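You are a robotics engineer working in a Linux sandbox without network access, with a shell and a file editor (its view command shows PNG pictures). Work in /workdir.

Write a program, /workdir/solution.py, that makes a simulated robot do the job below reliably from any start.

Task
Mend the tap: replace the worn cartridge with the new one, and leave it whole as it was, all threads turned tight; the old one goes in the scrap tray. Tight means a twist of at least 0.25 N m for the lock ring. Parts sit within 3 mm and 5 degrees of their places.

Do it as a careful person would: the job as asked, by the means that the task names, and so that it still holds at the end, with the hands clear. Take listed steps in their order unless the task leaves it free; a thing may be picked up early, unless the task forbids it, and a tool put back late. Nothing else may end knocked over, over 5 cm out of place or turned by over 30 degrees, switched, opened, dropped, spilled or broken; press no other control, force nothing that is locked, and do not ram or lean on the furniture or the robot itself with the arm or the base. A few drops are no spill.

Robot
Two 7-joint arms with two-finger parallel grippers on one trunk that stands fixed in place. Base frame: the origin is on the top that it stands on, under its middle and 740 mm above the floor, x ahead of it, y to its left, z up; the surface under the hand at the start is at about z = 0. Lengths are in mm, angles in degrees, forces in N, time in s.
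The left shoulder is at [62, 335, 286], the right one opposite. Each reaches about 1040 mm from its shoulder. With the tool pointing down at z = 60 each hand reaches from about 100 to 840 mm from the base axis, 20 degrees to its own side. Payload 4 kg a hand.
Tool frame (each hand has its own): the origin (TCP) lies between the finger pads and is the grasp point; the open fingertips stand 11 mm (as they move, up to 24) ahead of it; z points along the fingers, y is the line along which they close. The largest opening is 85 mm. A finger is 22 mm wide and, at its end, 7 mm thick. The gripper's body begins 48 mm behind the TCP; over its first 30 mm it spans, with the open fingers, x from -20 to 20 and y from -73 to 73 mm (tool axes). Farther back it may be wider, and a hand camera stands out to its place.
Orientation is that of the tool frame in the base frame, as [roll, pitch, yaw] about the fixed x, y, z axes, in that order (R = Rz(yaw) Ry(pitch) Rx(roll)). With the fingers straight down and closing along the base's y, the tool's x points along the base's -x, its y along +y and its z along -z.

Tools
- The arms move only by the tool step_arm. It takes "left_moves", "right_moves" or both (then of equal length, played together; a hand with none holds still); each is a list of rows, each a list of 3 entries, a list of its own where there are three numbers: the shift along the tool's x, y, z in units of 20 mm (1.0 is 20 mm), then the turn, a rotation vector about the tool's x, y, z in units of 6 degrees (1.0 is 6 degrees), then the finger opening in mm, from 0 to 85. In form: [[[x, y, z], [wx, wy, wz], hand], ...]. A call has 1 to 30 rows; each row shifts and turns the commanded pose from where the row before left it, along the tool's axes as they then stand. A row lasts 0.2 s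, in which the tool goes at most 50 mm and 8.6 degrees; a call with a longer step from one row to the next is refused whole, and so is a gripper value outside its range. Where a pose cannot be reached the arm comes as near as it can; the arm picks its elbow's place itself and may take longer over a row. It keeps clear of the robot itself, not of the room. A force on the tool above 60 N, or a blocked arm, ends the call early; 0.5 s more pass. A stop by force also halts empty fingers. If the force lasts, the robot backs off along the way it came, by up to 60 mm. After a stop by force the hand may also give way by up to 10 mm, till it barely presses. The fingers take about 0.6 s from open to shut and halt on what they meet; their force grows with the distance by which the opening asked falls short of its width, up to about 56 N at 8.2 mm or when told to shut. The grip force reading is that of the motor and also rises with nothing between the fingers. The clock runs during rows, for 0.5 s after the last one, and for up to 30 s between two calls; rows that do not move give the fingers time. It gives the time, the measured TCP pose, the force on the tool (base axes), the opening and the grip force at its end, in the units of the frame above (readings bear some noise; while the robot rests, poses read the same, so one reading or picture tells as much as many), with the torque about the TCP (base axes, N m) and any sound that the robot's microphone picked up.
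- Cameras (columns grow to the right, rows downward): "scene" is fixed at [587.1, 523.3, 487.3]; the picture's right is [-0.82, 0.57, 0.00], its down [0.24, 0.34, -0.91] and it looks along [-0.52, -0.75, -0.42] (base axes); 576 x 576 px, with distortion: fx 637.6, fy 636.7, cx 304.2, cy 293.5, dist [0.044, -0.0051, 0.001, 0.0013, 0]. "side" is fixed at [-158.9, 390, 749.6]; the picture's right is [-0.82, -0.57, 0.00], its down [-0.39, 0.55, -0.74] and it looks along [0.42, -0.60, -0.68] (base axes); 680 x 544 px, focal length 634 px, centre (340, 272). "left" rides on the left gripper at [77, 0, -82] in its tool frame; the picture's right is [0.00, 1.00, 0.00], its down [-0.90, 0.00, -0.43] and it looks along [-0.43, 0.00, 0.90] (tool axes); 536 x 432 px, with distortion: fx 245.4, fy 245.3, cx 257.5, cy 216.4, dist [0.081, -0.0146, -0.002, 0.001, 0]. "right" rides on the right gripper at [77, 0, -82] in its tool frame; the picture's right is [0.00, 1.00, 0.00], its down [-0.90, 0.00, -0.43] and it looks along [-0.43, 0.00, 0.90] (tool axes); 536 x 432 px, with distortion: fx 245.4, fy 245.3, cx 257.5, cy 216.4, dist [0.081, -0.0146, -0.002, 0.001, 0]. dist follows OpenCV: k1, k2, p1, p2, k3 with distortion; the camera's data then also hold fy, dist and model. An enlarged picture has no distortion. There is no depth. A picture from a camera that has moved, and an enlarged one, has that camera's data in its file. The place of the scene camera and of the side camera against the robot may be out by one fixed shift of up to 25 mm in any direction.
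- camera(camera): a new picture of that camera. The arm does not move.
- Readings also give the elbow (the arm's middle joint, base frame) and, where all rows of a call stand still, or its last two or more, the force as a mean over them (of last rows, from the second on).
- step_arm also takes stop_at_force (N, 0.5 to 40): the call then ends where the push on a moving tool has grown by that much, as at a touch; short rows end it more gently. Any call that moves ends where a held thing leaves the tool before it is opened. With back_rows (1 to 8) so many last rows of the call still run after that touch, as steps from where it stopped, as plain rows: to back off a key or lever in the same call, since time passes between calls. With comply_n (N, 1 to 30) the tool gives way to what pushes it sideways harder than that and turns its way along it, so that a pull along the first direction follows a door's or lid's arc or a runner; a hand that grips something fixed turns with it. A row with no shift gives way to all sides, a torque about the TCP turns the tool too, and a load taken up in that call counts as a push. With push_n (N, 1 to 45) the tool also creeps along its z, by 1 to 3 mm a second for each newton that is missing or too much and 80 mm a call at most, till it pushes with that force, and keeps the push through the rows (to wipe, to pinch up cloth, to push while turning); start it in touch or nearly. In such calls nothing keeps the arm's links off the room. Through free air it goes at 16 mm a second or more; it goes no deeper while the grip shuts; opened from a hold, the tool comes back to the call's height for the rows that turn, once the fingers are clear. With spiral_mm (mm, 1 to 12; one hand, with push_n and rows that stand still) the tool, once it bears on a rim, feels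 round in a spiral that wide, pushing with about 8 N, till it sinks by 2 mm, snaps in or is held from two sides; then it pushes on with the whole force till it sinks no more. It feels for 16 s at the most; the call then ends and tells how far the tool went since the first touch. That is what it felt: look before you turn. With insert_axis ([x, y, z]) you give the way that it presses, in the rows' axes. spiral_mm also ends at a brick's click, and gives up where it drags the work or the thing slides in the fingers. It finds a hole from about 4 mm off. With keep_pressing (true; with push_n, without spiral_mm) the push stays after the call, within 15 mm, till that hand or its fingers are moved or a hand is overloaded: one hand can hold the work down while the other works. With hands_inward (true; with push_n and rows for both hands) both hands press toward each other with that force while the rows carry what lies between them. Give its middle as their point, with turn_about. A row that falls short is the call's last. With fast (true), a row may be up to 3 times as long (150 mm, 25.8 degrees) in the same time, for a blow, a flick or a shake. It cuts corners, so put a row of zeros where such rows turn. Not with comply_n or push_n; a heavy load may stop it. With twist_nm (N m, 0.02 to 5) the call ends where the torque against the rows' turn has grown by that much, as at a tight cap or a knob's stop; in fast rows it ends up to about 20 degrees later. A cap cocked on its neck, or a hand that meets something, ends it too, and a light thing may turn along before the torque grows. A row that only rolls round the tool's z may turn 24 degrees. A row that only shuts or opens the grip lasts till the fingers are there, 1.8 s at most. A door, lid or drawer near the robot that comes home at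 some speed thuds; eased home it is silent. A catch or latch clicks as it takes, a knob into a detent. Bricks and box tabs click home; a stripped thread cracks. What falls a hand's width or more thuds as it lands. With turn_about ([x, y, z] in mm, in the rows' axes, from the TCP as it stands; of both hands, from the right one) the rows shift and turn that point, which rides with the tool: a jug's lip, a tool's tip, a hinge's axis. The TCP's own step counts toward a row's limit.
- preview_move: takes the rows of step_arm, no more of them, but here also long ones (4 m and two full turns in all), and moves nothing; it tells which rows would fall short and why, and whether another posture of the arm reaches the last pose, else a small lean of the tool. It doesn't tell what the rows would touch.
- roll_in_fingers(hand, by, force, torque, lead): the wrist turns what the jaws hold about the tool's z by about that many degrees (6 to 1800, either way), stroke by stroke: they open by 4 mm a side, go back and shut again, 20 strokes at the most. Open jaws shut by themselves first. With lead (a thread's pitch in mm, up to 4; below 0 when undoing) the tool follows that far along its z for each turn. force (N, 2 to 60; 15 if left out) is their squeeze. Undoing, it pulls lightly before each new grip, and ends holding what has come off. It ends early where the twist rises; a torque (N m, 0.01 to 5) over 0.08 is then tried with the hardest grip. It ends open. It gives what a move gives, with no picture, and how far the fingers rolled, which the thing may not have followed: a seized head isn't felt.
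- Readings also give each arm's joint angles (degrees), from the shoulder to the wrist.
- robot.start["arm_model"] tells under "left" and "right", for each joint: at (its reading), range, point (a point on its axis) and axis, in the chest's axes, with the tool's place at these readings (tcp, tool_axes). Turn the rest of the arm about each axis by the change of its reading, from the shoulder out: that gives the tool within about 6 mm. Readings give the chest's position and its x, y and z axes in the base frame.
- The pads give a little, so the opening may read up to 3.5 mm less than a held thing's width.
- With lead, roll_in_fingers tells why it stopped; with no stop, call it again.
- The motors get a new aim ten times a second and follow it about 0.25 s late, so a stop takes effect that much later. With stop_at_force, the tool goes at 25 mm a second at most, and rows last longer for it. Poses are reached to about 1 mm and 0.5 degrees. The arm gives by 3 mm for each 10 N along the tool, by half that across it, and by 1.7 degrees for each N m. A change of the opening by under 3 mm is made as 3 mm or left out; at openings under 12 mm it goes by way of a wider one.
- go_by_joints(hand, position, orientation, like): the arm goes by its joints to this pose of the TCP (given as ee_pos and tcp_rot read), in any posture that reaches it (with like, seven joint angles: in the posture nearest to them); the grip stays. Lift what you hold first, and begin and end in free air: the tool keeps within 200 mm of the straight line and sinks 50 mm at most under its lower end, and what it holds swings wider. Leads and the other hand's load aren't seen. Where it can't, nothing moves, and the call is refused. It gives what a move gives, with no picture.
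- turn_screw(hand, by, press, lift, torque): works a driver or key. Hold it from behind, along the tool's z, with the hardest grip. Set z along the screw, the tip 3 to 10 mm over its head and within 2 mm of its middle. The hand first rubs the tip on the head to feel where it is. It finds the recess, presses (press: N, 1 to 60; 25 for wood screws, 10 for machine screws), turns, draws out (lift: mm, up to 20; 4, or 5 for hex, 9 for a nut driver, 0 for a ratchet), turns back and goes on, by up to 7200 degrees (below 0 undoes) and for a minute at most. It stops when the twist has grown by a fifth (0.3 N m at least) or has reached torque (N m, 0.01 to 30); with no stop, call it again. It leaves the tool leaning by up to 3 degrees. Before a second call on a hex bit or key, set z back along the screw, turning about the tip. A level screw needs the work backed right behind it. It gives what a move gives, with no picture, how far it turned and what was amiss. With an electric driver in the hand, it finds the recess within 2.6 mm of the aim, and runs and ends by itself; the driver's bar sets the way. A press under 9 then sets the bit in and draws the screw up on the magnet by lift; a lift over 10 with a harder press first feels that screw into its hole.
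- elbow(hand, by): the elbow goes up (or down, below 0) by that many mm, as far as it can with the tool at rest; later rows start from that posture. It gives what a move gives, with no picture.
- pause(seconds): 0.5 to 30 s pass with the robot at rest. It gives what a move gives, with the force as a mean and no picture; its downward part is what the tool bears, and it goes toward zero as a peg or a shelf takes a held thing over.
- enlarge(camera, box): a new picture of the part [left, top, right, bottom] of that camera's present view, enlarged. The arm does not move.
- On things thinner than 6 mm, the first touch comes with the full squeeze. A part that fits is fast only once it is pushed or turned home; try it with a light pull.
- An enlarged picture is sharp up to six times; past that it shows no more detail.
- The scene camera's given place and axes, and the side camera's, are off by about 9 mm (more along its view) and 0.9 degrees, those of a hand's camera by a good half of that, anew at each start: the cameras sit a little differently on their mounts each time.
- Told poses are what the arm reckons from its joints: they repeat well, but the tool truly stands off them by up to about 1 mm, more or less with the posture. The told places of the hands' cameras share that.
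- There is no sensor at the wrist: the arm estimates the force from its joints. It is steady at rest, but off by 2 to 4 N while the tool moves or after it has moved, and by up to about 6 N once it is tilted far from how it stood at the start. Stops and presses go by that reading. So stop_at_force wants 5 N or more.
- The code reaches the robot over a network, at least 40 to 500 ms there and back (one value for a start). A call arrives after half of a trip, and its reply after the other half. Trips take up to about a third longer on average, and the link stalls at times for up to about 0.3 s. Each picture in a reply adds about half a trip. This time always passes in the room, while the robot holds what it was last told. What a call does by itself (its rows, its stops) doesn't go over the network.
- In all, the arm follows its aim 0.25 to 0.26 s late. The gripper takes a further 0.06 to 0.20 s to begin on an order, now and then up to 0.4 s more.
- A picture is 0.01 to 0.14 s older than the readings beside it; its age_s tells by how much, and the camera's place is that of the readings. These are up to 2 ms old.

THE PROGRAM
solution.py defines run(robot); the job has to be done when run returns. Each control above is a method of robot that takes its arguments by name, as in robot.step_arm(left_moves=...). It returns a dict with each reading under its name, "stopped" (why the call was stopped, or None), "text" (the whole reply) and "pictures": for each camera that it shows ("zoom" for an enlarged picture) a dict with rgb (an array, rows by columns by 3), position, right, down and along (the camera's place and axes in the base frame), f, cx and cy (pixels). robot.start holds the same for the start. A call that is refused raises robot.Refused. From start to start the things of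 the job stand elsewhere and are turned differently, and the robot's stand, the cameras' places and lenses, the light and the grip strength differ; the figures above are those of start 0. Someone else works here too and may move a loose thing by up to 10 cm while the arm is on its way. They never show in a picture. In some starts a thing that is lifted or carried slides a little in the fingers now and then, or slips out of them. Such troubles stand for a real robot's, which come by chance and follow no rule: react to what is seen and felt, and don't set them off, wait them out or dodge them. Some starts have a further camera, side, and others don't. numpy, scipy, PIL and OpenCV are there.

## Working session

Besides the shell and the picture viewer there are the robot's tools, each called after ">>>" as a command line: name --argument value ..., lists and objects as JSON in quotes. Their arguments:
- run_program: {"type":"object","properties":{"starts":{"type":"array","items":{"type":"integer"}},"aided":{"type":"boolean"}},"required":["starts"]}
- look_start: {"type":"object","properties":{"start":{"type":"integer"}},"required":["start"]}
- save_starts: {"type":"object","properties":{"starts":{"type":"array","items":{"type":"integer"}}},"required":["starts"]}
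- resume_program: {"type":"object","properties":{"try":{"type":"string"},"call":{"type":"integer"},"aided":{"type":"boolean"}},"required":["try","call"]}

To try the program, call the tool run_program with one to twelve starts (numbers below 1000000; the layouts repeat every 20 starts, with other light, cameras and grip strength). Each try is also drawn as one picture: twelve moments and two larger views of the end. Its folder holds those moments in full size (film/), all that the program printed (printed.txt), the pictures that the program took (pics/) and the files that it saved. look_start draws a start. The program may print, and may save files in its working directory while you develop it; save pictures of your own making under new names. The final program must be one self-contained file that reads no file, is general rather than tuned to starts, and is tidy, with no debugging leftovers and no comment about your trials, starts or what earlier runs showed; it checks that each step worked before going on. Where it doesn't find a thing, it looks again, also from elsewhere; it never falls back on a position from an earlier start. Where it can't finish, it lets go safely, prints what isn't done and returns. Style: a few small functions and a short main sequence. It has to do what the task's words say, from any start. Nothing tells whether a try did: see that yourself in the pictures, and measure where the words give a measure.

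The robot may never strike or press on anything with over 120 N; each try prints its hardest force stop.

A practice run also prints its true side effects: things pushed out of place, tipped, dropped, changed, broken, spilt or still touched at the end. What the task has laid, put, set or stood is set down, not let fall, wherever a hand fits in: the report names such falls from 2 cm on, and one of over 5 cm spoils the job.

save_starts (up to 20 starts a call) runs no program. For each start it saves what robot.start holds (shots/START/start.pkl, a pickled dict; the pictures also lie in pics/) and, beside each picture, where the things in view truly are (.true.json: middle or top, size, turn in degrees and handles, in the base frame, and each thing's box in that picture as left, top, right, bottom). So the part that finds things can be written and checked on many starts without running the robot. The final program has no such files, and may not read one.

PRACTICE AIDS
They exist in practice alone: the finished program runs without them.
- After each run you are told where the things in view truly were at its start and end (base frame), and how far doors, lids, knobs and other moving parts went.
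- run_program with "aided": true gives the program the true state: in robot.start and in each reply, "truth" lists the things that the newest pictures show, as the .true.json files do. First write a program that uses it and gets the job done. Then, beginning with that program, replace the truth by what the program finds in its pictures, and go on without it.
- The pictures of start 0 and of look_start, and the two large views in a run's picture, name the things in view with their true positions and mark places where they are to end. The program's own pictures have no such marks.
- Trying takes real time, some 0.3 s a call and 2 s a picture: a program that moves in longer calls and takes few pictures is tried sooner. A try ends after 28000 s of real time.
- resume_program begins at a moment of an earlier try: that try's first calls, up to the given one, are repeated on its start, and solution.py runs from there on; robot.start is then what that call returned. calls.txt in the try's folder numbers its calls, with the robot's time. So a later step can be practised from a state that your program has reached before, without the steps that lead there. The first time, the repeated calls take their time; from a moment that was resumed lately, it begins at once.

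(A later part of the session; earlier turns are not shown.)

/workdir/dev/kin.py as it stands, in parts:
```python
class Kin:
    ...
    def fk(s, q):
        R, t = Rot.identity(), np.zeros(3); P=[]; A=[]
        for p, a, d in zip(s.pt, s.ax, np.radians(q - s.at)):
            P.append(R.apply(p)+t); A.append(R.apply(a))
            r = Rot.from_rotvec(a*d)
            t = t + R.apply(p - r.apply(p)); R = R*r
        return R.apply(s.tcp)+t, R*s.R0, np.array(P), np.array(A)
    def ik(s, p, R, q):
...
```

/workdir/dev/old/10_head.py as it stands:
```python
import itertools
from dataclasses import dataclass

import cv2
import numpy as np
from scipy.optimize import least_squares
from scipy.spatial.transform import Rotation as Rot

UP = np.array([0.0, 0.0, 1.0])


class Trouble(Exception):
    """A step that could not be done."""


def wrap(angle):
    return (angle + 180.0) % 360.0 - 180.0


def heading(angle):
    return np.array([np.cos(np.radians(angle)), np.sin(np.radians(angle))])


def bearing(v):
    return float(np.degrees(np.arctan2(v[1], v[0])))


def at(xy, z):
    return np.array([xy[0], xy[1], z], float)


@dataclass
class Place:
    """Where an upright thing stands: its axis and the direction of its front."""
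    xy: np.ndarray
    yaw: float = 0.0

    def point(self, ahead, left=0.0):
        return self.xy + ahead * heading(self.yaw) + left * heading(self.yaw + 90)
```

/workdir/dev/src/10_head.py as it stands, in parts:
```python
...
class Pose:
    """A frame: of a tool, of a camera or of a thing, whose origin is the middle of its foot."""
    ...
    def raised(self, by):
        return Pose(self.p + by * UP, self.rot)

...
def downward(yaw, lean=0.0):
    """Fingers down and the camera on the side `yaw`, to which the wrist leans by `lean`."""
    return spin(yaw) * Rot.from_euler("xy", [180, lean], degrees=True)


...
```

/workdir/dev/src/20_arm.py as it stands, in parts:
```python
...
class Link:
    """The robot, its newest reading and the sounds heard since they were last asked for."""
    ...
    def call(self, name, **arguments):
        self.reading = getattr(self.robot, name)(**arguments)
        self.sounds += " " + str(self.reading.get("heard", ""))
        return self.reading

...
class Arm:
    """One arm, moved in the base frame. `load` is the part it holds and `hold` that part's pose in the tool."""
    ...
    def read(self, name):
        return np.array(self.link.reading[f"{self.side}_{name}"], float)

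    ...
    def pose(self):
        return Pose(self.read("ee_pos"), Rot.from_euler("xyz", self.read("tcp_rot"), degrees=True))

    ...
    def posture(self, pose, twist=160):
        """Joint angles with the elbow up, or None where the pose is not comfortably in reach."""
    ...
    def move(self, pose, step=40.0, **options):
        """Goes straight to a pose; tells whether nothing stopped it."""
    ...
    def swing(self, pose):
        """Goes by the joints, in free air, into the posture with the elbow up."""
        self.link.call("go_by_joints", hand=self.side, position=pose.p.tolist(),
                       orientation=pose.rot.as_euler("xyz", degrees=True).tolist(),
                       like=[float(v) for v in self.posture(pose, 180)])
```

```bash
cd /workdir; cat dev/src/eyes_truth.py; cat dev/tail_truth.py; cat dev/kin.py
```

```text
import json
TN={NEW:'new cartridge',WORN:'worn cartridge',LEVER:'tap lever',DOME:'dome cover',RING:'lock ring',TAP:'tap body',TRAY:'faucet scrap',LEAFLET:'leaflet'}
MOUNT=Pose(np.array([77.,0,-82]),Rot.from_matrix(np.array([[0,1,0],[-.9026,0,-.4305],[-.4305,0,.9026]]).T))
class Eyes:
    def __init__(s,job):
        s.job=job; s.link=job.link; s.robot=job.link.robot; s.T={}; s.log=[]; s.lens=s.robot.start['pictures']['right']; s.rel0=None; s.was=None
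        call=s.link.call
        def logged(name,**kw):
            r=call(name,**kw); s.watch(name,r,kw); return r
        s.link.call=logged; s.watch('start',s.robot.start,{})
    def watch(s,name,r,kw):
        R=s.job.hand; t0=s.link.reading['time_s']
        if r.get('heard'): print('   heard',r['heard'],t0)
        if name!='pic' and name!='start' and ('reach' in r['text'] or 'short' in r['text'] or 'spiral_mm' in kw or (r['stopped'] and 'asked' not in r['stopped'])): print('   !!',t0,R.pose.p,[l for l in r['text'].split('\n') if not l.startswith(('left_','right_','chest','time_s','left joints','right joints'))])
        if name=='go_by_joints': print('   swing',t0)
        if 'twist_nm' in kw or 'stop_at_force' in kw and r['stopped']: print('   ',t0,{k:v for k,v in kw.items() if 'moves' not in k},R.pose.p,round(R.pose.yaw),R.read('wrist_force'),R.read('torque')[2],R.read('joint angles'),'STOP' if r['stopped'] else '')
        for t in r.get('truth',[]):
            old=s.T.get(t['name'])
            if old and 'centre' in t and t['name']!=TN.get(R.load) and (np.abs(np.subtract(old['centre'],t['centre'])).max()>2 or abs(old['tilt']-t['tilt'])>3):
                print('   MOVED',t0,t['name'],old['centre'],old['yaw'],'->',t['centre'],t['yaw'],t['tilt'],'hand',R.pose.p)
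            s.T[t['name']]=t
        if R.load is not s.was: s.rel0=None; s.was=R.load
        if R.load and TN[R.load] in s.T and R.load not in s.job.room.fitted:
            t=s.T[TN[R.load]]
            rel=np.r_[R.pose.inverse().apply(np.array(t['centre'])),wrap(t['yaw']-yaw_and_tilt(R.pose.rot)[0]),t['tilt']]
            if s.rel0 is None: s.rel0=rel
            d=rel-s.rel0; d[3]=wrap(d[3])
            if np.abs(d[:3]).max()>2.2 or np.abs(d[3:]).max()>2.5:
                print('   SLID',t0,R.load.name,d.round(1),'hand',R.pose.p,'op',R.read('opening'),R.read('finger_force')); s.rel0=rel
    def true(s,thing):
        t=s.T[TN[thing]]; c=t.get('centre') or t['top']; xy=np.array(c[:2]); yaw=t['yaw']; z=t.get('foot_top_z',[0])[0] if isinstance(thing,Part) else 0
        if thing is TAP: return standing(xy+28*heading(yaw),yaw+180)
        if thing is LEVER: return standing(xy+33.6*heading(yaw),yaw+180,z)
        if thing in(NEW,WORN): return standing(xy-1.3*heading(yaw+90),yaw+90,z)
        if thing is LEAFLET: return standing(xy,yaw+90)
        return standing(xy,yaw+180,z)
    def snap(s,tag,P=None,rad=None):
        R=s.job.hand
        if P is None: r=s.robot.camera(camera='right')
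        else:
            x,y,z=(R.pose*MOUNT).inverse().apply(P); f=s.lens['f']; u,v,h=f*x/z+s.lens['cx'],f*y/z+s.lens['cy'],rad*f/z
            r=s.robot.enlarge(camera='right',box=[int(max(0,u-h)),int(max(0,v-h)),int(min(536,u+h)),int(min(432,v+h))])
        s.watch('pic',r,{})
        s.log.append(dict(tag=tag,truth=dict(s.T),p=list(R.pose.p),rot=list(R.read('tcp_rot')),opening=float(R.read('opening')),load=R.load and R.load.name,fitted=[p.name for p in s.job.room.fitted],t=s.link.reading['time_s']))
        json.dump(s.log,open('log.json','w'))
    def survey(s):
        R=s.job.hand
        R.move(Pose(np.array([340,-300,440.]),downward(0))); s.snap('V')
        R.move(Pose(np.array([300,80,440.]),downward(90))); s.snap('V')
        R.move(Pose(np.array([220,-100,440.]),downward(180))); s.snap('V')
        for n in (TAP,TRAY,LEAFLET,NEW): s.job.room.at[n]=s.true(n)
    def calibrate(s):
        job=s.job; tap=job.room.at[TAP]; out=job.hand.outward(Pose(tap.p,downward(0)))
        for turn,z,x,y in [(-135,300,0,50),(-45,215,-10,0),(45,215,-10,0),(135,215,-10,0)]:
            job.travel(Pose(at(tap.p,z),downward(out+turn))*standing((x,y))); s.snap('cal_wide',at(tap.p,50),100); s.snap('cal',at(tap.p,145),40)
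    def measure_tap(s):
        tap=s.job.room.at[TAP]; s.snap('tap_wide',at(tap.p,50),100); s.snap('tap_top',at(tap.p,122),42); s.job.room.at[TAP]=s.true(TAP); return True
    def measure(s,thing):
        before=s.job.room.at[thing]; s.snap('table_'+thing.name,before.apply([25 if thing is LEVER else 0,0,35 if thing in(NEW,WORN) else 15]),80 if thing in(LEVER,TRAY) else 55)
        if np.linalg.norm(s.true(thing).p-before.p)>20: return False
        s.job.room.at[thing]=s.true(thing); return True
    def search(s,thing):
        job=s.job; before=job.room.at[thing]; job.hand.move(job.hand.pose.level(300)); s.snap('search_'+thing.name); s.snap('searchzoom_'+thing.name,before.p,170)
        job.room.at[thing]=s.true(thing)
    def measure_hold(s):
        R=s.job.hand; s.snap('held_'+R.load.name,(R.pose*R.hold).apply([0,0,40 if R.load in(NEW,WORN) else 12]),42)
        t=s.T[TN[R.load]]
        if t['tilt']>3: print('   tilted in hand',t); return
        new=R.pose.inverse()*s.true(R.load); print('   hold',R.load.name,(new.p-R.hold.p).round(1),np.degrees((R.hold.rot.inv()*new.rot).as_rotvec()).round(1))
        if R.load in(RING,DOME,NEW,WORN): new=Pose(new.p,R.hold.rot)
        R.hold=new
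    def free(s,balls):
        return balls[:,0].max()<540 and balls[:,1].min()>-540
    def recover(s,part):
        job=s.job; R=job.hand; print('   DROP',part.name,s.link.reading['time_s'],R.pose.p); s.link.call('pause',seconds=1.5); R.jaws(85); s.snap('drop0'); R.move(R.pose.level(max(R.z,330))); s.snap('drop1')
        s.snap('drop2',at(R.pose.p,0),170)
        print('   fell to',s.T[TN[part]])
        if part in job.room.fitted: job.room.fitted.remove(part)
        if s.T[TN[part]]['tilt']>5 or s.true(part).p[2]>5:
            job.travel(Pose(np.array([300,-120,440.]),downward(0))); s.snap('dropB'); print('   fell to',s.T[TN[part]])
            raise Trouble('not upright on the table')
        job.room.at[part]=s.true(part)
_bring=None
def _wrap(name):
    f=getattr(Job,name)
    def g(self,*a):
        print(name,self.link.reading['time_s'],[getattr(x,'name',getattr(x,'__name__',None)) or (np.r_[x.p,x.yaw].round(1) if isinstance(x,Pose) else x) for x in a],self.hand.read('joint angles'))
        return f(self,*a)
    g.__name__=name
    setattr(Job,name,g)
for n in 'take_off pick_up park scrap fit steady set_down press withdraw'.split(): _wrap(n)
class Kin:
    def __init__(s, start, side):
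        m = start['arm_model'][side]
        s.at = np.array(m['at']); s.lim = np.array(m['range'])
        s.pt = np.array(m['point']) + start['chest position']; s.ax = np.array(m['axis'])
        s.ax /= np.linalg.norm(s.ax,axis=1)[:,None]
        s.tcp = np.array(m['tcp']) + start['chest position']; s.R0 = Rot.from_matrix(np.array(m['tool_axes']).T)
    def fk(s, q):
        R, t = Rot.identity(), np.zeros(3); P=[]; A=[]
        for p, a, d in zip(s.pt, s.ax, np.radians(q - s.at)):
            P.append(R.apply(p)+t); A.append(R.apply(a))
            r = Rot.from_rotvec(a*d)
            t = t + R.apply(p - r.apply(p)); R = R*r
        return R.apply(s.tcp)+t, R*s.R0, np.array(P), np.array(A)
    def ik(s, p, R, q):
        q=np.array(q,float); free=[0,1,3,4,5,6]
        for _ in range(60):
            t,Rt,P,A=s.fk(q)
            e=np.r_[p-t,(R*Rt.inv()).as_rotvec()*300]
            if np.abs(e).max()<0.1: break
            J=np.c_[np.cross(A,t-P),A*300].T[:,free]
            dq=np.degrees(np.linalg.solve(J.T@J+100*np.eye(6),J.T@e))
            q[free]+=dq*min(1,20/np.abs(dq).max())
        return (q+180)%360-180, np.abs(e).max()
```

```bash
cd /workdir; ls runs | tail -20; ls runs/021_start110; cat runs/021_start110/printed.txt | cut -c1-260 | head -70; grep -h "SLID\|DROP\|MOVED" runs/021_*/printed.txt | cut -c1-200 | head -80
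```

```text
018_start16
019_start0
019_start12
019_start15
019_start2
019_start5
019_start9
020_start9
021_start100
021_start101
021_start102
021_start103
021_start104
021_start105
021_start106
021_start107
021_start108
021_start110
021_start112
021_start115
calls.txt
film
film.png
log.json
pics
printed.txt
solution.py
   swing 13.5
   swing 23.4
take_off 55.1 ['lever'] [ -93.    -8.5 -134.   118.2   -7.6   56.1  149.7]
steady 81.7 [] [-71.4 -43.5 -86.7 126.1 -48.2  66.6 -80.5]
    104.1 {'stop_at_force': 6.0} [ 379.  -399.4  400. ] 0 [ 0.5  0.9 -0.6] 0.13 [-46.1   2.9 -35.7  87.1   2.   90.3  10.2] STOP
   heard pop 129.2
park 131.2 [] [-68.2 -36.6 -86.4 123.5 -40.8  65.8 -87.7]
   hold lever [-0.5 -0.1 -0.3] [-0.   0.1 -0. ]
set_down 136.3 [array([ 320., -420.,    0.,   90.])] [-162.1  -33.4 -123.7  135.3  -51.    36.1  -11.6]
    139.7 {'stop_at_force': 6.0} [ 320.  -421.4   22.5] -90 [-1.8  1.7  0.6] 0.16 [-162.9  -45.4 -121.5  137.1  -71.3   39.9    8. ] STOP
take_off 158.8 ['dome'] [-128.6   -9.2 -101.4   86.2   -9.2   91.9   27. ]
   heard pop 175.9
park 178.6 [] [ -92.3  -12.1 -133.3  123.9  -11.4   48.2   56. ]
   !! 185.9 [ 419.8 -479.8  108.6] ['right hand out of reach, approached as far as the arm can: row 4 (row 4: joint 1, 7 at its end (1 is at the shoulder); short by 40.0 mm and 0.0 degrees)']
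Stopped: it found no way there; nothing moved. Not done: park the dome, park the lock ring, scrap the worn cartridge, fit the new cartridge, fit the lock ring, fit the dome, fit the lever
withdraw 188.5 [] [-168.6  -15.9 -126.6   68.9  -12.6  101.1  158.5]
park 191.7 [] [-173.3  -18.4 -125.3   54.4  -16.   113.7  159.9]
no clear way for the hand
   heard thud, thud 193.0
   MOVED 193.0 dome cover [420.0, -480.0, 489.0] -60.0 -> [419.0, -481.0, 16.0] -56.0 0 hand [ 419.9 -479.7  499.1]
   MOVED 193.9 dome cover [419.0, -481.0, 16.0] -56.0 -> [419.0, -481.0, 12.0] -56.0 0 hand [ 419.9 -479.7  499.1]
   SLID 78.7 lever [ 0.2  4.2 75.7 -9.  63. ] hand [ 240.  -100.5  201.1] op 44.9 2.1
   SLID 79.2 lever [-2.2  0.1  0.2 -1.5  0. ] hand [ 241.  -102.6  201.3] op 9.6 2.8
   DROP lever 79.2 [ 241.  -102.6  201.3]
   SLID 114.4 dome [-0.3 -0.4 -6.8 -0.1  1. ] hand [ 339.9 -279.4   67.7] op 55.8 55.6
   MOVED 118.4 dome cover [339.0, -280.0, 17.0] -90.0 -> [339.0, -280.0, 12.0] -90.0 0 hand [ 339.6 -280.1   20.7]
   SLID 208.6 lock ring [ 0.3  1.2  3.9 -0.8  0. ] hand [ 379.6 -400.2   67.2] op 50.0 57.6
   SLID 445.9 lever [  8.5  46.9 130.2  46.1  17. ] hand [ 299.2 -179.7  154.8] op 0.0 30.9
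   DROP lever 445.9 [ 299.2 -179.7  154.8]
   MOVED 448.1 tap lever [274.0, -226.0, 20.0] 46.0 -> [283.0, -227.0, 18.0] 56.0 0 hand [ 299.1 -179.4  154.3]
   MOVED 514.3 tap lever [343.0, -351.0, 18.0] -60.0 -> [309.0, -293.0, 18.0] -61.0 0 hand [ 359.5 -379.7   57.6]
   SLID 395.6 lock ring [-2.4 -1.3  0.3 -0.8  0. ] hand [ 317.6 -179.3  223.4] op 49.9 52.6
   MOVED 526.9 tap lever [347.0, -301.0, 18.0] 0.0 -> [352.0, -300.0, 19.0] 0.0 0 hand [ 379.9 -300.4   98.1]
   MOVED 526.9 tap lever [352.0, -300.0, 19.0] 0.0 -> [400.0, -284.0, 18.0] -1.0 0 hand [ 379.9 -300.4   98.1]
   MOVED 529.1 tap lever [400.0, -284.0, 18.0] -1.0 -> [404.0, -282.0, 18.0] -2.0 0 hand [ 380.  -300.   300.2]
   MOVED 193.0 dome cover [420.0, -480.0, 489.0] -60.0 -> [419.0, -481.0, 16.0] -56.0 0 hand [ 419.9 -479.7  499.1]
   MOVED 193.9 dome cover [419.0, -481.0, 16.0] -56.0 -> [419.0, -481.0, 12.0] -56.0 0 hand [ 419.9 -479.7  499.1]
   SLID 85.4 lever [ 2.5 -0.8  0.2 -0.2 -1. ] hand [ 299.5 -460.5   67.4] op 48.1 42.2
   SLID 119.5 dome [-2.5  0.1  0.1  0.1  0. ] hand [ 397.7 -518.    22.9] op 56.0 42.3
   SLID 435.3 dome [ 2.2  0.  -0.3 -0.5  1. ] hand [ 189.9 -103.6  136.6] op 56.0 43.1
```

```bash
cd /workdir; python3 -c "
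import pickle
s=pickle.load(open('shots/0/start.pkl','rb'))
print(s.keys())
print(s['arm_model']['right'])
print(s['text'])
"; head -30 runs/021_start110/calls.txt | cut -c1-250
```

```text
dict_keys(['stopped', 'text', 'time_s', 'left_ee_pos', 'left_tcp_rot', 'left_wrist_force', 'left_torque', 'left_opening', 'left_finger_force', 'left_joint angles', 'left_elbow', 'right_ee_pos', 'right_tcp_rot', 'right_wrist_force', 'right_torque', 'right_opening', 'right_finger_force', 'right_joint angles', 'right_elbow', 'chest position', 'chest axes', 'pictures', 'arm_model'])
{'at': [95.14, -21.9, 63.17, 97.12, 19.53, 93.02, 147.29], 'range': [[-175.0, 175.0], [-126.0, 126.0], [-175.0, 175.0], [2.0, 145.0], [-175.0, 175.0], [-117.0, 117.0], [-175.0, 175.0]], 'point': [[60.0, -330.0, -128.3], [65.4, -329.5, 0.0], [78.7, -407.1, 195.2], [82.4, -480.3, 392.6], [254.3, -362.8, 405.5], [343.2, -305.6, 411.0], [343.1, -305.6, 243.6]], 'axis': [[0.0, 0.0, 1.0], [-0.996, -0.0896, 0.0], [-0.0334, 0.3715, -0.9278], [-0.5238, 0.7841, 0.3328], [-0.8405, -0.5393, -0.052], [-0.54, 0.8416, -0.0011], [-0.0001, 0.0013, 1.0]], 'slides': [False, False, False, False, False, False, False], 'tcp': [343.1, -305.8, 101.5], 'tool_axes': [[-1.0, 0.0004, -0.0001], [0.0004, 1.0, -0.0013], [0.0001, -0.0013, -1.0]]}
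time_s: 0.0
left_ee_pos: [455.9, 59.4, 362.8]
left_tcp_rot: [-179.9, 0.0, 179.9]
left_wrist_force: [-0.1, 0.0, 0.0]
left_torque: [0.0, -0.01, 0.01]
left_opening: 85.2
left_finger_force: 0.0
left_joint angles: [20.3, 24.9, -23.7, 66.5, 9.7, 90.4, 138.1]
left_elbow: [226.0, 274.8, 668.9]
right_ee_pos: [343.1, -305.9, 387.2]
right_tcp_rot: [-179.9, 0.0, -180.0]
right_wrist_force: [0.0, 0.0, 0.0]
right_torque: [0.0, -0.01, 0.0]
right_opening: 85.2
right_finger_force: 0.1
right_joint angles: [95.1, -21.9, 63.2, 97.1, 19.5, 93.0, 147.3]
right_elbow: [81.9, -480.0, 677.9]
chest position: [-0.0, -0.1, 285.9]
chest axes: [[1.0, -0.0002, 0.0], [0.0002, 1.0, 0.0], [0.0, 0.0, 1.0]]
1 1.1 s step_arm
2 13.5 s go_by_joints
3 14.5 s step_arm
4 23.4 s go_by_joints
5 24.8 s step_arm
6 24.9 s camera
7 28.3 s step_arm
8 28.4 s camera
9 31.8 s step_arm
10 31.9 s camera
11 38.7 s step_arm
12 41.0 s step_arm
13 42.5 s step_arm
14 42.6 s enlarge
15 42.9 s enlarge
16 46.2 s step_arm
17 47.5 s step_arm
18 47.7 s enlarge
19 48.0 s enlarge
20 51.3 s step_arm
21 51.5 s enlarge
22 51.7 s enlarge
23 55.1 s step_arm
24 55.2 s enlarge
25 55.4 s enlarge
26 56.9 s step_arm
27 63.6 s step_arm
28 66.3 s step_arm
29 66.5 s enlarge
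30 66.7 s enlarge
```

```bash
cd /workdir; for s in 101 103 104 115; do echo == $s; grep -E "^(take_off|pick_up|park|scrap|fit|set_down|press|withdraw|steady)|swing|!!" runs/021_start$s/printed.txt | cut -c1-170; done
```

```text
== 101
   swing 5.5
   swing 14.0
take_off 50.4 ['lever'] [ 16.   50.1 -81.7  91.7  49.8  82.3  92.2]
park 79.0 [] [  50.1   26.5  -12.    98.2    6.1   55.7 -154.3]
set_down 84.4 [array([ 320., -120.,    0.,  150.])] [ 26.7  29.  -16.1 125.6  17.   27.5 -85.7]
take_off 91.5 ['dome'] [ 25.1  24.5 -17.6 123.7  13.2  33.5 -82.8]
park 111.9 [] [ 27.8  34.5 -47.8  97.3  28.7  61.2   5.3]
set_down 118.5 [array([ 380., -220.,    0.,   90.])] [-10.4  34.8 -40.  124.   39.8  34.7  31.7]
take_off 125.5 ['lock ring'] [-13.4  30.9 -43.9 122.7  34.6  39.   35.3]
park 218.6 [] [ 95.2  34.8  56.8  99.  -31.8  64.3 -84.4]
set_down 225.1 [array([ 500., -240.,    0.,   90.])] [ 42.1  44.3  47.8 105.7 -42.8  49.6 -29.4]
take_off 232.8 ['worn cartridge'] [ 42.9  41.1  49.2 104.3 -38.6  52.8 -32.4]
scrap 264.1 [] [ 87.   27.7  41.7  97.3 -20.4  62.7 -39. ]
set_down 269.8 [array([270., 295.,   4.,  90.])] [ 77.1  55.9  17.5  44.4 -14.8  80.9  25. ]
pick_up 277.4 ['new cartridge'] [ 76.3  56.3  15.7  43.4 -13.3  81.6  24.8]
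fit 288.8 [] [ 67.5  13.2  -3.1 138.    1.4  29.1 106. ]
pick_up 313.9 ['lock ring'] [ 69.8  23.8  16.1  94.6  -7.2  62.8 -51.7]
fit 343.0 [] [ 39.9  44.9  44.2 106.2 -42.7  46.9 -43.3]
   !! 378.8 [290.2  50.  128.4] ['the right tool went since the first touch: [0.4, -1.8, -4.4]', 'stopped in row 3 (right hand): it sank and bears again, or is held from 
pick_up 458.8 ['dome'] [ 48.9  25.1 -14.4  96.4   7.5  59.  -62.1]
fit 471.5 [] [  5.7  31.5 -17.3 125.6  21.   25.3  49. ]
   !! 488.8 [290.3  50.2 122.1] ['the right tool went since the first touch: [0.5, -0.7, -14.8]', 'stopped in row 3 (right hand): it sank and bears again, or is held from
press 490.1 ['dome', array([289.1,  50.4, 120.6,  90. ])] [ 39.   34.4 -29.1 101.7  21.1  49.2  12.2]
pick_up 504.3 ['lever'] [ 36.7  28.7 -31.9  96.3  16.8  59.7  16. ]
fit 518.6 [] [ 37.   29.9  -2.1 126.8   2.3  23.4 -71. ]
press 535.5 ['lever', array([290.1,  50.3, 148.4, -89.1])] [  59.6   28.2    1.5  100.7   -1.1   50.8 -146.9]
withdraw 553.5 [] [  60.1   23.4    2.2   94.7   -1.2   62.  -146.8]
== 103
   swing 5.3
   swing 13.8
take_off 51.4 ['lever'] [ 15.8  55.4 -88.6  91.5  55.2  87.9  87.6]
park 82.5 [] [  45.8   27.3  -18.6   97.9   10.3   56.3 -158.1]
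set_down 88.2 [array([ 280., -120.,    0.,  150.])] [ 27.6  27.2 -20.7 130.9  22.7  25.1 -96.6]
take_off 95.5 ['dome'] [ 23.2  23.  -25.7 128.8  19.   31.7 -94.1]
park 120.2 [] [ 23.   38.6 -57.3  96.7  35.2  64.7  -0.5]
set_down 125.7 [array([ 380., -220.,    0.,  120.])] [-21.9  45.2 -61.2 123.9  58.1  47.6  42.8]
take_off 132.7 ['lock ring'] [-25.5  42.4 -65.9 122.1  52.1  51.2  47.5]
park 232.1 [] [ 95.3  34.5  57.   99.6 -32.1  63.8 -84.1]
set_down 239.6 [array([ 500., -260.,    0.,   90.])] [ 40.   44.4  48.5 106.2 -43.   50.2 -25.9]
take_off 246.9 ['worn cartridge'] [ 40.7  41.   49.9 104.8 -39.1  53.3 -29.2]
scrap 278.5 [] [ 86.8  27.9  41.1  97.8 -20.4  62.  -39. ]
set_down 285.1 [array([270., 295.,   4.,  90.])] [ 77.8  56.2  18.9  44.3 -15.5  81.1  25.2]
pick_up 293.4 ['new cartridge'] [ 76.7  56.2  16.9  43.8 -14.3  81.2  25.3]
fit 305.9 [] [ 66.9  30.  -10.1 108.    7.   42.8 118.5]
pick_up 332.6 ['lock ring'] [ 79.7  24.   30.2  94.3 -12.9  65.1 -46.2]
fit 363.6 [] [ 44.1  50.1  57.  106.9 -52.5  54.3 -33.2]
pick_up 494.1 ['dome'] [ 55.4  24.7  -4.4  96.1   2.   59.3 -62.4]
fit 508.2 [] [  6.8  31.4 -15.7 125.6  19.3  25.   82.1]
press 524.0 ['dome', array([289.8,  49.6, 120.8,  90. ])] [ 42.8  33.2 -23.2 101.9  16.5  48.4  16.4]
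pick_up 543.2 ['lever'] [ 41.3  27.8 -25.3  97.1  13.7  58.   18.7]
fit 561.0 [] [ 43.4  28.    0.3 131.7  -1.1  20.5 -72.1]
press 575.6 ['lever', array([290.2,  50. , 148.2, -89.8])] [  62.9   28.3    5.9  100.6   -3.3   51.2 -145.3]
withdraw 594.9 [] [  63.    23.3    6.5   95.    -3.3   62.  -145.2]
== 104
   swing 13.6
   swing 21.9
take_off 52.1 ['lever'] [-111.6  -15.9 -151.4  107.7   -9.1   58.3  150. ]
steady 75.3 [] [-80.5 -47.7 -93.9 114.4 -51.3  71.3 -82.8]
park 128.0 [] [-79.4 -40.7 -96.2 111.9 -43.7  69.5 -90.3]
set_down 132.7 [array([ 400., -320.,    0.,  150.])] [-146.7  -36.1 -131.   124.1  -44.    39.    16.7]
take_off 157.6 ['dome'] [-133.    -7.1 -108.7   86.2   -6.8   91.4   23.9]
park 179.1 [] [-104.2  -19.8 -142.6  112.5  -15.    52.4   59.3]
set_down 190.4 [array([ 520., -300.,    0., -135.])] [-138.6  -60.4 -106.5  100.6  -62.3   70.4  -84.9]
take_off 196.2 ['lock ring'] [-137.7  -58.5 -103.5   99.2  -59.9   73.7  -86.2]
park 279.8 [] [-82.2 -67.4 -68.9 112.  -61.1  99.4 -43.3]
set_down 286.0 [array([ 360., -420.,    0.,   90.])] [-150.4  -50.7 -102.3  128.4  -62.8   58.3   21.8]
take_off 292.6 ['worn cartridge'] [-147.2  -48.   -97.5  126.7  -57.1   61.4   18.1]
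scrap 315.7 [] [-77.8 -48.7 -83.8 109.6 -49.   81.8   6.7]
set_down 321.0 [array([270., 195.,   4.,  90.])] [ -85.1  -55.1 -114.8   72.   -49.2   81.2   56. ]
pick_up 327.3 ['new cartridge'] [ -85.1  -55.5 -114.3   71.3  -49.5   82.    55.8]
fit 337.3 [] [-151.2  -23.3 -162.8  121.   -11.7   37.   174.6]
pick_up 356.5 ['lock ring'] [ -94.6  -17.6 -131.1  107.2  -15.1   61.8  -30.6]
fit 373.2 [] [-150.5  -55.  -101.7  129.1  -67.1   60.4   21.8]
pick_up 468.0 ['dome'] [-7.800e+01 -3.900e+01 -9.420e+01  1.099e+02 -4.140e+01  7.200e+01
fit 485.0 [] [-136.3  -72.3  -94.1  100.7  -72.8   82.8  -79.9]
press 506.8 ['dome', array([289.5, -50.6, 121.9,  90. ])] [ -95.8  -30.7 -128.2  116.7  -32.7   48.2   76.3]
   !! 519.5 [289.1 -51.2 171.9] ['stopped in row 3 (right hand): the held thing left the tool; the commanded pose is now the measured one']
pick_up 520.6 ['lever'] [ -88.3  -24.1 -119.9  110.4  -24.3   59.4   69. ]
fit 535.7 [] [-137.6  -49.1 -112.2  124.1  -61.7   53.2   33.6]
press 548.9 ['lever', array([289.6, -51.2, 148. , -89.8])] [-81.7 -67.7 -73.8 114.5 -63.   94.4 -69.8]
withdraw 566.4 [] [-80.6 -61.6 -69.4 108.5 -56.3  98.1 -72.9]
== 115
   swing 13.1
   swing 21.2
take_off 50.7 ['lever'] [ 19.6  57.2 -93.9  95.9  56.7  90.3  82.7]
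park 74.9 [] [  52.8   24.7  -16.3  102.3    8.2   54.3 -162.4]
set_down 85.8 [array([ 360., -320.,    0.,  -45.])] [-23.1  29.4 -32.8 131.1  34.3  28.   97.8]
take_off 91.8 ['dome'] [-28.8  25.7 -39.2 129.2  29.3  33.8 102.7]
park 113.5 [] [ 51.6  24.6 -17.8 102.4   9.1  54.4  17.1]
set_down 125.1 [array([ 500., -320.,    0., -135.])] [  17.3   37.4   23.7  107.   -21.9   40.2 -116.1]
take_off 130.6 ['lock ring'] [  19.2   34.6   26.2  105.3  -20.5   44.7 -117.4]
park 214.8 [] [ 98.9  28.8  50.  104.3 -25.5  58.9 -89.2]
set_down 220.9 [array([ 320., -420.,    0.,   90.])] [120.3 -31.7 131.3 137.9  51.8  30.3 -82.2]
take_off 227.3 ['worn cartridge'] [113.  -28.6 121.7 135.8  43.3  36.5 -75.5]
scrap 248.7 [] [ 93.8  24.7  41.5 102.1 -18.9  60.3 -45.6]
set_down 254.2 [array([220., 295.,   4.,  90.])] [ 82.2  53.9  17.9  49.  -14.4  78.9  21.4]
pick_up 260.7 ['new cartridge'] [ 81.4  53.4  16.   49.9 -13.1  78.1  21. ]
fit 269.9 [] [ 65.5  20.7  21.9 126.3 -13.2  35.2  44.9]
pick_up 288.3 ['lock ring'] [ 85.5  20.5  28.7  99.  -10.9  63.  -53.3]
fit 306.5 [] [139.3 -27.6 158.3 138.3  33.1  18.7 -81.6]
   !! 314.8 [271.6 -39.4 223.2] ['right hand out of reach, approached as far as the arm can: row 30 (row 30: joint 1 at its end (1 is at the shoulder); short by 10.0 mm a
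   !! 315.6 [271.5 -39.7 222.8] ['right hand out of reach, approached as far as the arm can: row 1 (row 1: joint 1 at its end (1 is at the shoulder); short by 13.0 mm and
withdraw 317.5 [] [172.7 -26.5  82.7  76.8  27.1 105.   49.6]
   !! 319.9 [272.1 -40.4 480.8] ['right hand out of reach, approached as far as the arm can: row 5 (row 5: joint 1 at its end (1 is at the shoulder); short by 9.0 mm and 
park 319.9 [] [174.8 -17.8  96.7  68.4  18.7 107.8  61.3]
set_down 327.1 [array([ 320., -420.,    0.,   90.])] [110.8 -43.1 112.  138.   64.9  44.4  41.3]
```

```bash
cd /workdir; cat > dev/exp1.py <<'EOF'

def run(robot):
    link=Link(robot); R=Arm(link,'right'); L=Arm(link,'left')
    def show(tag): print(tag, link.reading['time_s'], R.pose.p.round(1), round(R.pose.yaw), R.read('joint angles').tolist(), R.read('elbow').round().tolist())
    L.move(L.pose.raised(50)); L.swing(Pose(np.array([320.0, 560.0, 400.0]), downward(130)))
    R.move(R.pose.raised(50)); R.swing(Pose(np.array([480.0, -400.0, 400.0]), downward(0))); show('swung')
    def go(x,y,z,yaw,fix=None):
        R.move(Pose(np.array([x,y,z],float),downward(yaw))); show('moved')
        if fix=='e':
            r=link.call('elbow',hand='right',by=200); show(' elbow'); print('   ',[l for l in r['text'].split('\n') if not l.startswith(('left_','right_','chest','time_s'))])
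        if fix=='j':
            try: R.swing(R.pose); show(' joints')
            except robot.Refused as e: print(e)
    for fix in 'ej':
        go(340,-300,440,0,fix)
        go(300,80,440,90,fix)
        go(220,-100,440,180,fix)
        go(190,-150,330,-60,fix)
        go(190,-150,330,30,fix)
        go(190,-150,330,120,fix)
        go(190,-150,330,200,fix)
        go(420,-480,330,-60,fix)
        go(420,-480,130,-60,fix)
        go(320,-420,130,90,fix)
        go(320,-420,330,90,fix)
        go(290,50,330,-90,fix)
        go(290,50,330,200,fix)
        go(480,-400,400,0,fix)
EOF
cat dev/src/10_head.py dev/src/15_things.py dev/src/20_arm.py dev/exp1.py > solution.py
```

```text
(no output)
```

>>> run_program --starts '[110]' --aided true

```text
start 110: the program ran to its end; ended at 214 s after 66 calls; force stops 0; side effects: none; picture: runs/022_start110/film.png
truly, at the start (base frame, mm): new cartridge middle [78.0, -174.0, 36.0], turned 116.0 degrees; dome cover middle [240.0, -100.0, 110.0], turned -90.0 degrees; tap lever middle [240.0, -66.0, 144.0], turned -90.0 degrees; faucet scrap top [220.0, 145.0, 4.0], turned -90.0 degrees; leaflet middle [508.0, -186.0, 133.0], turned -93.0 degrees; tap body middle [240.0, -72.0, 55.0], turned -90.0 degrees; small enamel tin middle [650.0, -620.0, 36.0], turned -77.0 degrees
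truly, at the end (base frame, mm): new cartridge middle [78.0, -174.0, 36.0], turned 116.0 degrees; dome cover middle [240.0, -100.0, 110.0], turned -90.0 degrees; tap lever middle [240.0, -66.0, 144.0], turned -90.0 degrees; faucet scrap top [220.0, 145.0, 4.0], turned -90.0 degrees; leaflet middle [508.0, -186.0, 133.0], turned -93.0 degrees
 -10.2, 85.8, -0.5, 98.2, 126.4] [42.0, -355.0, 706.0]
 joints 134.1 [220.3 -99.8 440.6] -180 [51.9, -4.0, -2.9, 85.9, 0.0, 98.3, 125.3] [46.0, -357.0, 706.0]
moved 142.4 [ 190.2 -150.6  328.4] -60 [22.4, -12.7, -23.3, 112.3, -5.2, 79.5, -104.0] [-26.0, -372.0, 696.0]
 joints 144.5 [ 190.  -150.7  328.6] -60 [52.0, -11.9, -1.2, 112.8, -0.4, 79.1, -112.8] [10.0, -402.0, 697.0]
moved 147.8 [ 190.6 -149.9  329.7] 30 [66.6, -12.3, 9.9, 112.8, 2.1, 79.4, -27.3] [30.0, -414.0, 697.0]
 joints 149.3 [ 190.3 -149.7  329.7] 30 [54.2, -11.9, 0.4, 112.5, 0.0, 79.3, -23.8] [14.0, -403.0, 698.0]
moved 152.6 [ 190.7 -149.7  329.2] 120 [69.2, -12.6, 11.7, 113.0, 2.7, 79.2, 61.8] [33.0, -416.0, 697.0]
 joints 154.2 [ 190.7 -149.4  329.3] 120 [53.5, -11.9, -0.3, 112.6, 0.1, 79.1, 66.1] [13.0, -403.0, 698.0]
moved 157.2 [ 189.7 -150.2  330.5] -160 [65.9, -12.5, 9.1, 112.8, 2.0, 79.4, 142.8] [28.0, -414.0, 697.0]
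 joints 158.7 [ 189.7 -150.2  330.4] -160 [55.9, -12.1, 1.5, 112.6, 0.4, 79.4, 145.7] [15.0, -406.0, 697.0]
moved 167.6 [ 419.5 -480.6  330.3] -60 [1.3, 11.8, 30.4, 90.3, -6.1, 79.9, -30.7] [149.0, -334.0, 697.0]
 joints 169.8 [ 419.4 -480.4  330.7] -60 [-20.8, 11.1, 2.7, 89.6, -0.6, 79.5, -36.6] [134.0, -364.0, 699.0]
moved 171.7 [ 419.9 -479.9  129.7] -60 [-22.8, 24.7, 0.1, 112.0, -0.2, 43.6, -37.1] [220.0, -403.0, 668.0]
 joints 172.6 [ 419.3 -479.7  130. ] -60 [-22.8, 24.6, 0.1, 112.2, -0.2, 43.4, -37.2] [219.0, -403.0, 669.0]
moved 177.6 [ 319.9 -420.   130. ] 90 [-53.6, 17.6, -41.7, 130.9, 19.6, 37.3, 87.6] [128.0, -433.0, 688.0]
 joints 180.3 [ 319.6 -419.6  130.1] 90 [-20.1, 12.9, -1.2, 131.8, 0.8, 35.5, 108.4] [146.0, -367.0, 696.0]
moved 181.9 [ 319.6 -419.5  330.5] 90 [-20.3, -4.9, -0.8, 106.8, -0.1, 77.5, 109.5] [24.0, -323.0, 705.0]
 joints 182.8 [ 320.4 -419.1  330.5] 90 [-20.2, -4.6, -0.9, 106.6, -0.1, 77.7, 109.4] [26.0, -323.0, 705.0]
moved 188.8 [290.3  49.9 328.7] -90 [35.4, 22.0, -35.3, 79.3, 12.9, 82.5, -160.5] [190.0, -246.0, 677.0]
 joints 191.2 [290.8  50.1 328.8] -90 [58.6, 18.3, -0.1, 80.2, 0.1, 81.2, -148.8] [134.0, -220.0, 685.0]
moved 201.0 [290.8  50.1 328.7] -160 [23.0, 29.1, -59.7, 78.5, 24.9, 86.4, 119.0] [247.0, -260.0, 656.0]
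 joints 204.5 [291.3  50.8 329.3] -160 [58.9, 18.9, 0.3, 79.3, 0.1, 82.1, 141.3] [135.0, -216.0, 684.0]
moved 211.0 [ 479.7 -400.8  397. ] 0 [22.7, 18.5, 49.1, 72.9, -14.4, 94.8, 23.5] [191.0, -284.0, 683.0]
 joints 214.0 [ 479.8 -400.9  396.6] 0 [-8.9, 15.8, 1.8, 71.4, -1.1, 93.4, 10.2] [172.0, -353.0, 691.0]
```

```bash
cd /workdir; head -50 runs/022_start110/printed.txt | cut -c1-220
```

```text
swung 23.2 [ 480.2 -399.9  400.3] 0 [-9.3, 15.3, 0.3, 71.4, 0.0, 93.1, 9.4] [169.0, -353.0, 692.0]
moved 25.6 [ 340.7 -300.8  440.1] 0 [-1.1, -3.8, -6.2, 85.7, -0.4, 98.1, -4.9] [32.0, -335.0, 706.0]
 elbow 26.6 [ 340.6 -300.8  440.2] 0 [-1.1, -3.8, -6.2, 85.7, -0.4, 98.1, -4.9] [31.0, -335.0, 706.0]
    ['right hand out of reach, approached as far as the arm can: row 1']
moved 29.9 [299.1  80.5 441.2] 90 [42.7, 27.5, -35.7, 50.2, 16.3, 106.3, 19.5] [205.0, -206.0, 661.0]
 elbow 31.3 [299.3  80.2 441.3] 90 [46.9, 25.8, -25.6, 50.7, 11.3, 105.3, 22.6] [188.0, -202.0, 666.0]
    ['right hand out of reach, approached as far as the arm can: row 1']
moved 35.3 [ 221.2 -100.   439.4] -180 [18.2, -4.0, -32.1, 85.4, -2.6, 98.1, 129.5] [31.0, -346.0, 705.0]
 elbow 36.2 [ 221.2 -100.1  439.4] -180 [18.2, -4.0, -32.1, 85.4, -2.6, 98.1, 129.5] [31.0, -346.0, 705.0]
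    ['right hand out of reach, approached as far as the arm can: row 1']
moved 44.5 [ 189.5 -150.9  331.7] -60 [-30.7, -27.1, -49.8, 111.1, -20.3, 87.3, -74.7] [-113.0, -236.0, 658.0]
 elbow 46.8 [ 189.3 -150.5  331.7] -60 [9.8, -14.2, -32.3, 111.5, -7.5, 80.8, -99.8] [-44.0, -354.0, 693.0]
    ['right hand out of reach, approached as far as the arm can: row 1']
moved 50.1 [ 189.8 -149.8  330.3] 30 [27.9, -12.3, -19.9, 111.9, -4.0, 79.8, -16.7] [-19.0, -378.0, 696.0]
 elbow 51.1 [ 189.9 -149.8  330.3] 30 [27.8, -12.3, -19.9, 111.9, -4.0, 79.8, -16.8] [-19.0, -378.0, 696.0]
    ['right hand out of reach, approached as far as the arm can: row 1']
moved 54.3 [ 190.2 -149.5  330. ] 120 [43.2, -11.9, -8.3, 112.3, -1.6, 79.3, 69.3] [-0.0, -394.0, 697.0]
 elbow 55.3 [ 190.3 -149.5  330. ] 120 [43.1, -11.8, -8.3, 112.3, -1.6, 79.4, 69.1] [-0.0, -394.0, 697.0]
    ['right hand out of reach, approached as far as the arm can: row 1']
moved 58.4 [ 190.1 -149.6  329.8] -160 [55.7, -11.9, 1.6, 112.6, 0.1, 79.4, 145.9] [16.0, -404.0, 698.0]
 elbow 59.4 [ 190.2 -149.6  329.8] -160 [55.6, -11.9, 1.6, 112.6, 0.1, 79.4, 145.9] [16.0, -404.0, 698.0]
    ['right hand out of reach, approached as far as the arm can: row 1']
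moved 68.3 [ 420.2 -480.6  329.4] -60 [3.0, 11.7, 32.5, 90.7, -6.6, 79.4, -29.9] [149.0, -332.0, 697.0]
 elbow 69.2 [ 420.1 -480.1  329.3] -60 [3.1, 11.6, 32.5, 90.8, -6.5, 79.3, -29.8] [148.0, -332.0, 697.0]
    ['right hand out of reach, approached as far as the arm can: row 1']
moved 70.9 [ 420.1 -479.6  128.9] -60 [-1.0, 26.2, 29.7, 113.2, -18.2, 45.1, -18.7] [249.0, -340.0, 662.0]
 elbow 72.3 [ 420.1 -479.5  129.9] -60 [-10.2, 24.8, 17.1, 112.9, -10.5, 43.7, -26.5] [234.0, -367.0, 667.0]
    ['right hand out of reach, approached as far as the arm can: row 1']
moved 77.3 [ 320.4 -419.9  130.4] 90 [-36.9, 14.3, -21.2, 131.1, 9.2, 36.0, 98.9] [138.0, -396.0, 694.0]
 elbow 78.3 [ 320.4 -419.7  130. ] 90 [-36.8, 14.4, -21.1, 131.1, 9.2, 36.0, 98.7] [138.0, -396.0, 694.0]
    ['right hand out of reach, approached as far as the arm can: row 1']
moved 80.2 [ 319.3 -420.   329.9] 90 [-41.1, -4.2, -19.8, 106.0, -1.4, 78.0, 111.6] [31.0, -313.0, 705.0]
 elbow 81.1 [ 319.5 -420.1  329.4] 90 [-41.1, -4.0, -19.9, 106.0, -1.3, 78.0, 111.5] [32.0, -314.0, 705.0]
    ['right hand out of reach, approached as far as the arm can: row 1']
moved 87.0 [291.7  49.7 330.6] -90 [-79.5, -43.4, -87.3, 78.0, -43.9, 100.4, -107.0] [-5.0, -43.0, 587.0]
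 elbow 90.5 [291.3  49.3 330.6] -90 [-116.9, -18.7, -169.2, 79.6, -3.3, 82.0, -142.4] [106.0, -201.0, 684.0]
    ['right hand out of reach, approached as far as the arm can: row 1']
moved 100.3 [291.1  49.7 330.5] -160 [-104.7, -20.3, -151.0, 79.2, -9.7, 82.9, 153.3] [81.0, -181.0, 679.0]
 elbow 101.2 [291.4  49.5 330.2] -160 [-104.7, -20.4, -150.9, 79.1, -9.7, 82.9, 153.1] [81.0, -181.0, 679.0]
    ['right hand out of reach, approached as far as the arm can: row 1']
moved 107.7 [ 480.2 -400.5  398.6] 0 [-150.8, -28.3, -105.7, 69.8, -27.9, 100.9, 37.5] [232.0, -218.0, 653.0]
 elbow 109.5 [ 479.9 -400.2  399.1] 0 [-162.0, -20.1, -132.3, 70.4, -15.1, 95.7, 26.4] [197.0, -269.0, 679.0]
    ['right hand out of reach, approached as far as the arm can: row 1']
moved 111.2 [ 340.5 -299.9  439.8] 0 [-127.0, 4.3, -134.0, 85.1, 3.3, 97.7, -6.6] [31.0, -342.0, 706.0]
 joints 118.0 [ 341.1 -299.1  439.4] 0 [-132.4, 4.1, -138.8, 85.3, 3.0, 97.5, -6.2] [30.0, -338.0, 706.0]
moved 121.4 [298.8  79.6 440. ] 90 [-108.3, -25.9, -150.1, 50.6, -13.0, 106.6, 42.1] [102.0, -147.0, 663.0]
 joints 129.6 [298.8  79.5 440.3] 90 [58.5, 24.0, -2.0, 51.4, 0.8, 104.8, 29.9] [154.0, -187.0, 670.0]
moved 132.9 [ 220.3 -100.2  440.4] -180 [43.7, -4.0, -10.2, 85.8, -0.5, 98.2, 126.4] [42.0, -355.0, 706.0]
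 joints 134.1 [220.3 -99.8 440.6] -180 [51.9, -4.0, -2.9, 85.9, 0.0, 98.3, 125.3] [46.0, -357.0, 706.0]
moved 142.4 [ 190.2 -150.6  328.4] -60 [22.4, -12.7, -23.3, 112.3, -5.2, 79.5, -104.0] [-26.0, -372.0, 696.0]
```

```bash
cd /workdir; cat > v/dev1.py <<'EOF'
import pickle,numpy as np
from scipy.spatial.transform import Rotation as Rot
exec(open('dev/src/10_head.py').read()); exec(open('dev/src/15_things.py').read()); exec(open('dev/src/20_arm.py').read()); exec(open('dev/kin.py').read())
s=pickle.load(open('shots/0/start.pkl','rb')); K=Kin(s,'right')
class Lk: reading=s
R=Arm(Lk,'right')
for q in [[95.2,34.8,56.8,99,-31.8,64.3,-84.4],[42.7,27.5,-35.7,50.2,16.3,106.3,19.5],[23.0,29.1,-59.7,78.5,24.9,86.4,119.0],[-21.9,45.2,-61.2,123.9,58.1,47.6,42.8],[120.3,-31.7,131.3,137.9,51.8,30.3,-82.2],[-168.6,-15.9,-126.6,68.9,-12.6,101.1,158.5],[-127.0,4.3,-134.0,85.1,3.3,97.7,-6.6],[-108.3,-25.9,-150.1,50.6,-13.0,106.6,42.1],[-10.4,34.8,-40,124,39.8,34.7,31.7]]:
    q=np.array(q); p,r,_,_=K.fk(q); q1=np.array(R.posture(Pose(p,r),180)); q1,e=K.ik(p,r,q1)
    D=np.array([K.fk(q+(q1-q)*t)[0]-p for t in np.linspace(0,1,11)]); A=[np.degrees((K.fk(q+(q1-q)*t)[1]*r.inv()).magnitude()) for t in np.linspace(0,1,11)]
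    print(q,q1.round(),'maxdev',np.linalg.norm(D,axis=1).max().round(),'dz',D[:,2].min().round(),D[:,2].max().round(),'ang',round(max(A)))
EOF
python3 v/dev1.py
```

```text
[ 95.2  34.8  56.8  99.  -31.8  64.3 -84.4] [  59.   26.    0.   98.    0.   56. -115.] maxdev 26.0 dz -20.0 0.0 ang 5
[ 42.7  27.5 -35.7  50.2  16.3 106.3  19.5] [ 60.  24.   0.  51.   0. 105.  30.] maxdev 5.0 dz -5.0 0.0 ang 1
[ 23.   29.1 -59.7  78.5  24.9  86.4 119. ] [ 59.  19.   0.  80.   0.  82. 141.] maxdev 20.0 dz -18.0 0.0 ang 4
[-21.9  45.2 -61.2 123.9  58.1  47.6  42.8] [ 19.  28.   0. 125.   1.  27. 100.] maxdev 55.0 dz -21.0 0.0 ang 11
[120.3 -31.7 131.3 137.9  51.8  30.3 -82.2] [-19.  23.   0. 137.   0.  20. -31.] maxdev 142.0 dz -0.0 129.0 ang 22
[-168.6  -15.9 -126.6   68.9  -12.6  101.1  158.5] [-22.  11.   0.  70.   0.  99. 143.] maxdev 95.0 dz -0.0 80.0 ang 12
[-127.     4.3 -134.    85.1    3.3   97.7   -6.6] [ 6. -4.  0. 86.  0. 98. -6.] maxdev 18.0 dz -18.0 0.0 ang 4
[-108.3  -25.9 -150.1   50.6  -13.   106.6   42.1] [ 60.  24.   0.  51.   0. 105.  30.] maxdev 218.0 dz -0.0 183.0 ang 24
[-10.4  34.8 -40.  124.   39.8  34.7  31.7] [ 19.  28.   0. 125.  -0.  27.  72.] maxdev 19.0 dz -8.0 0.0 ang 4
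```

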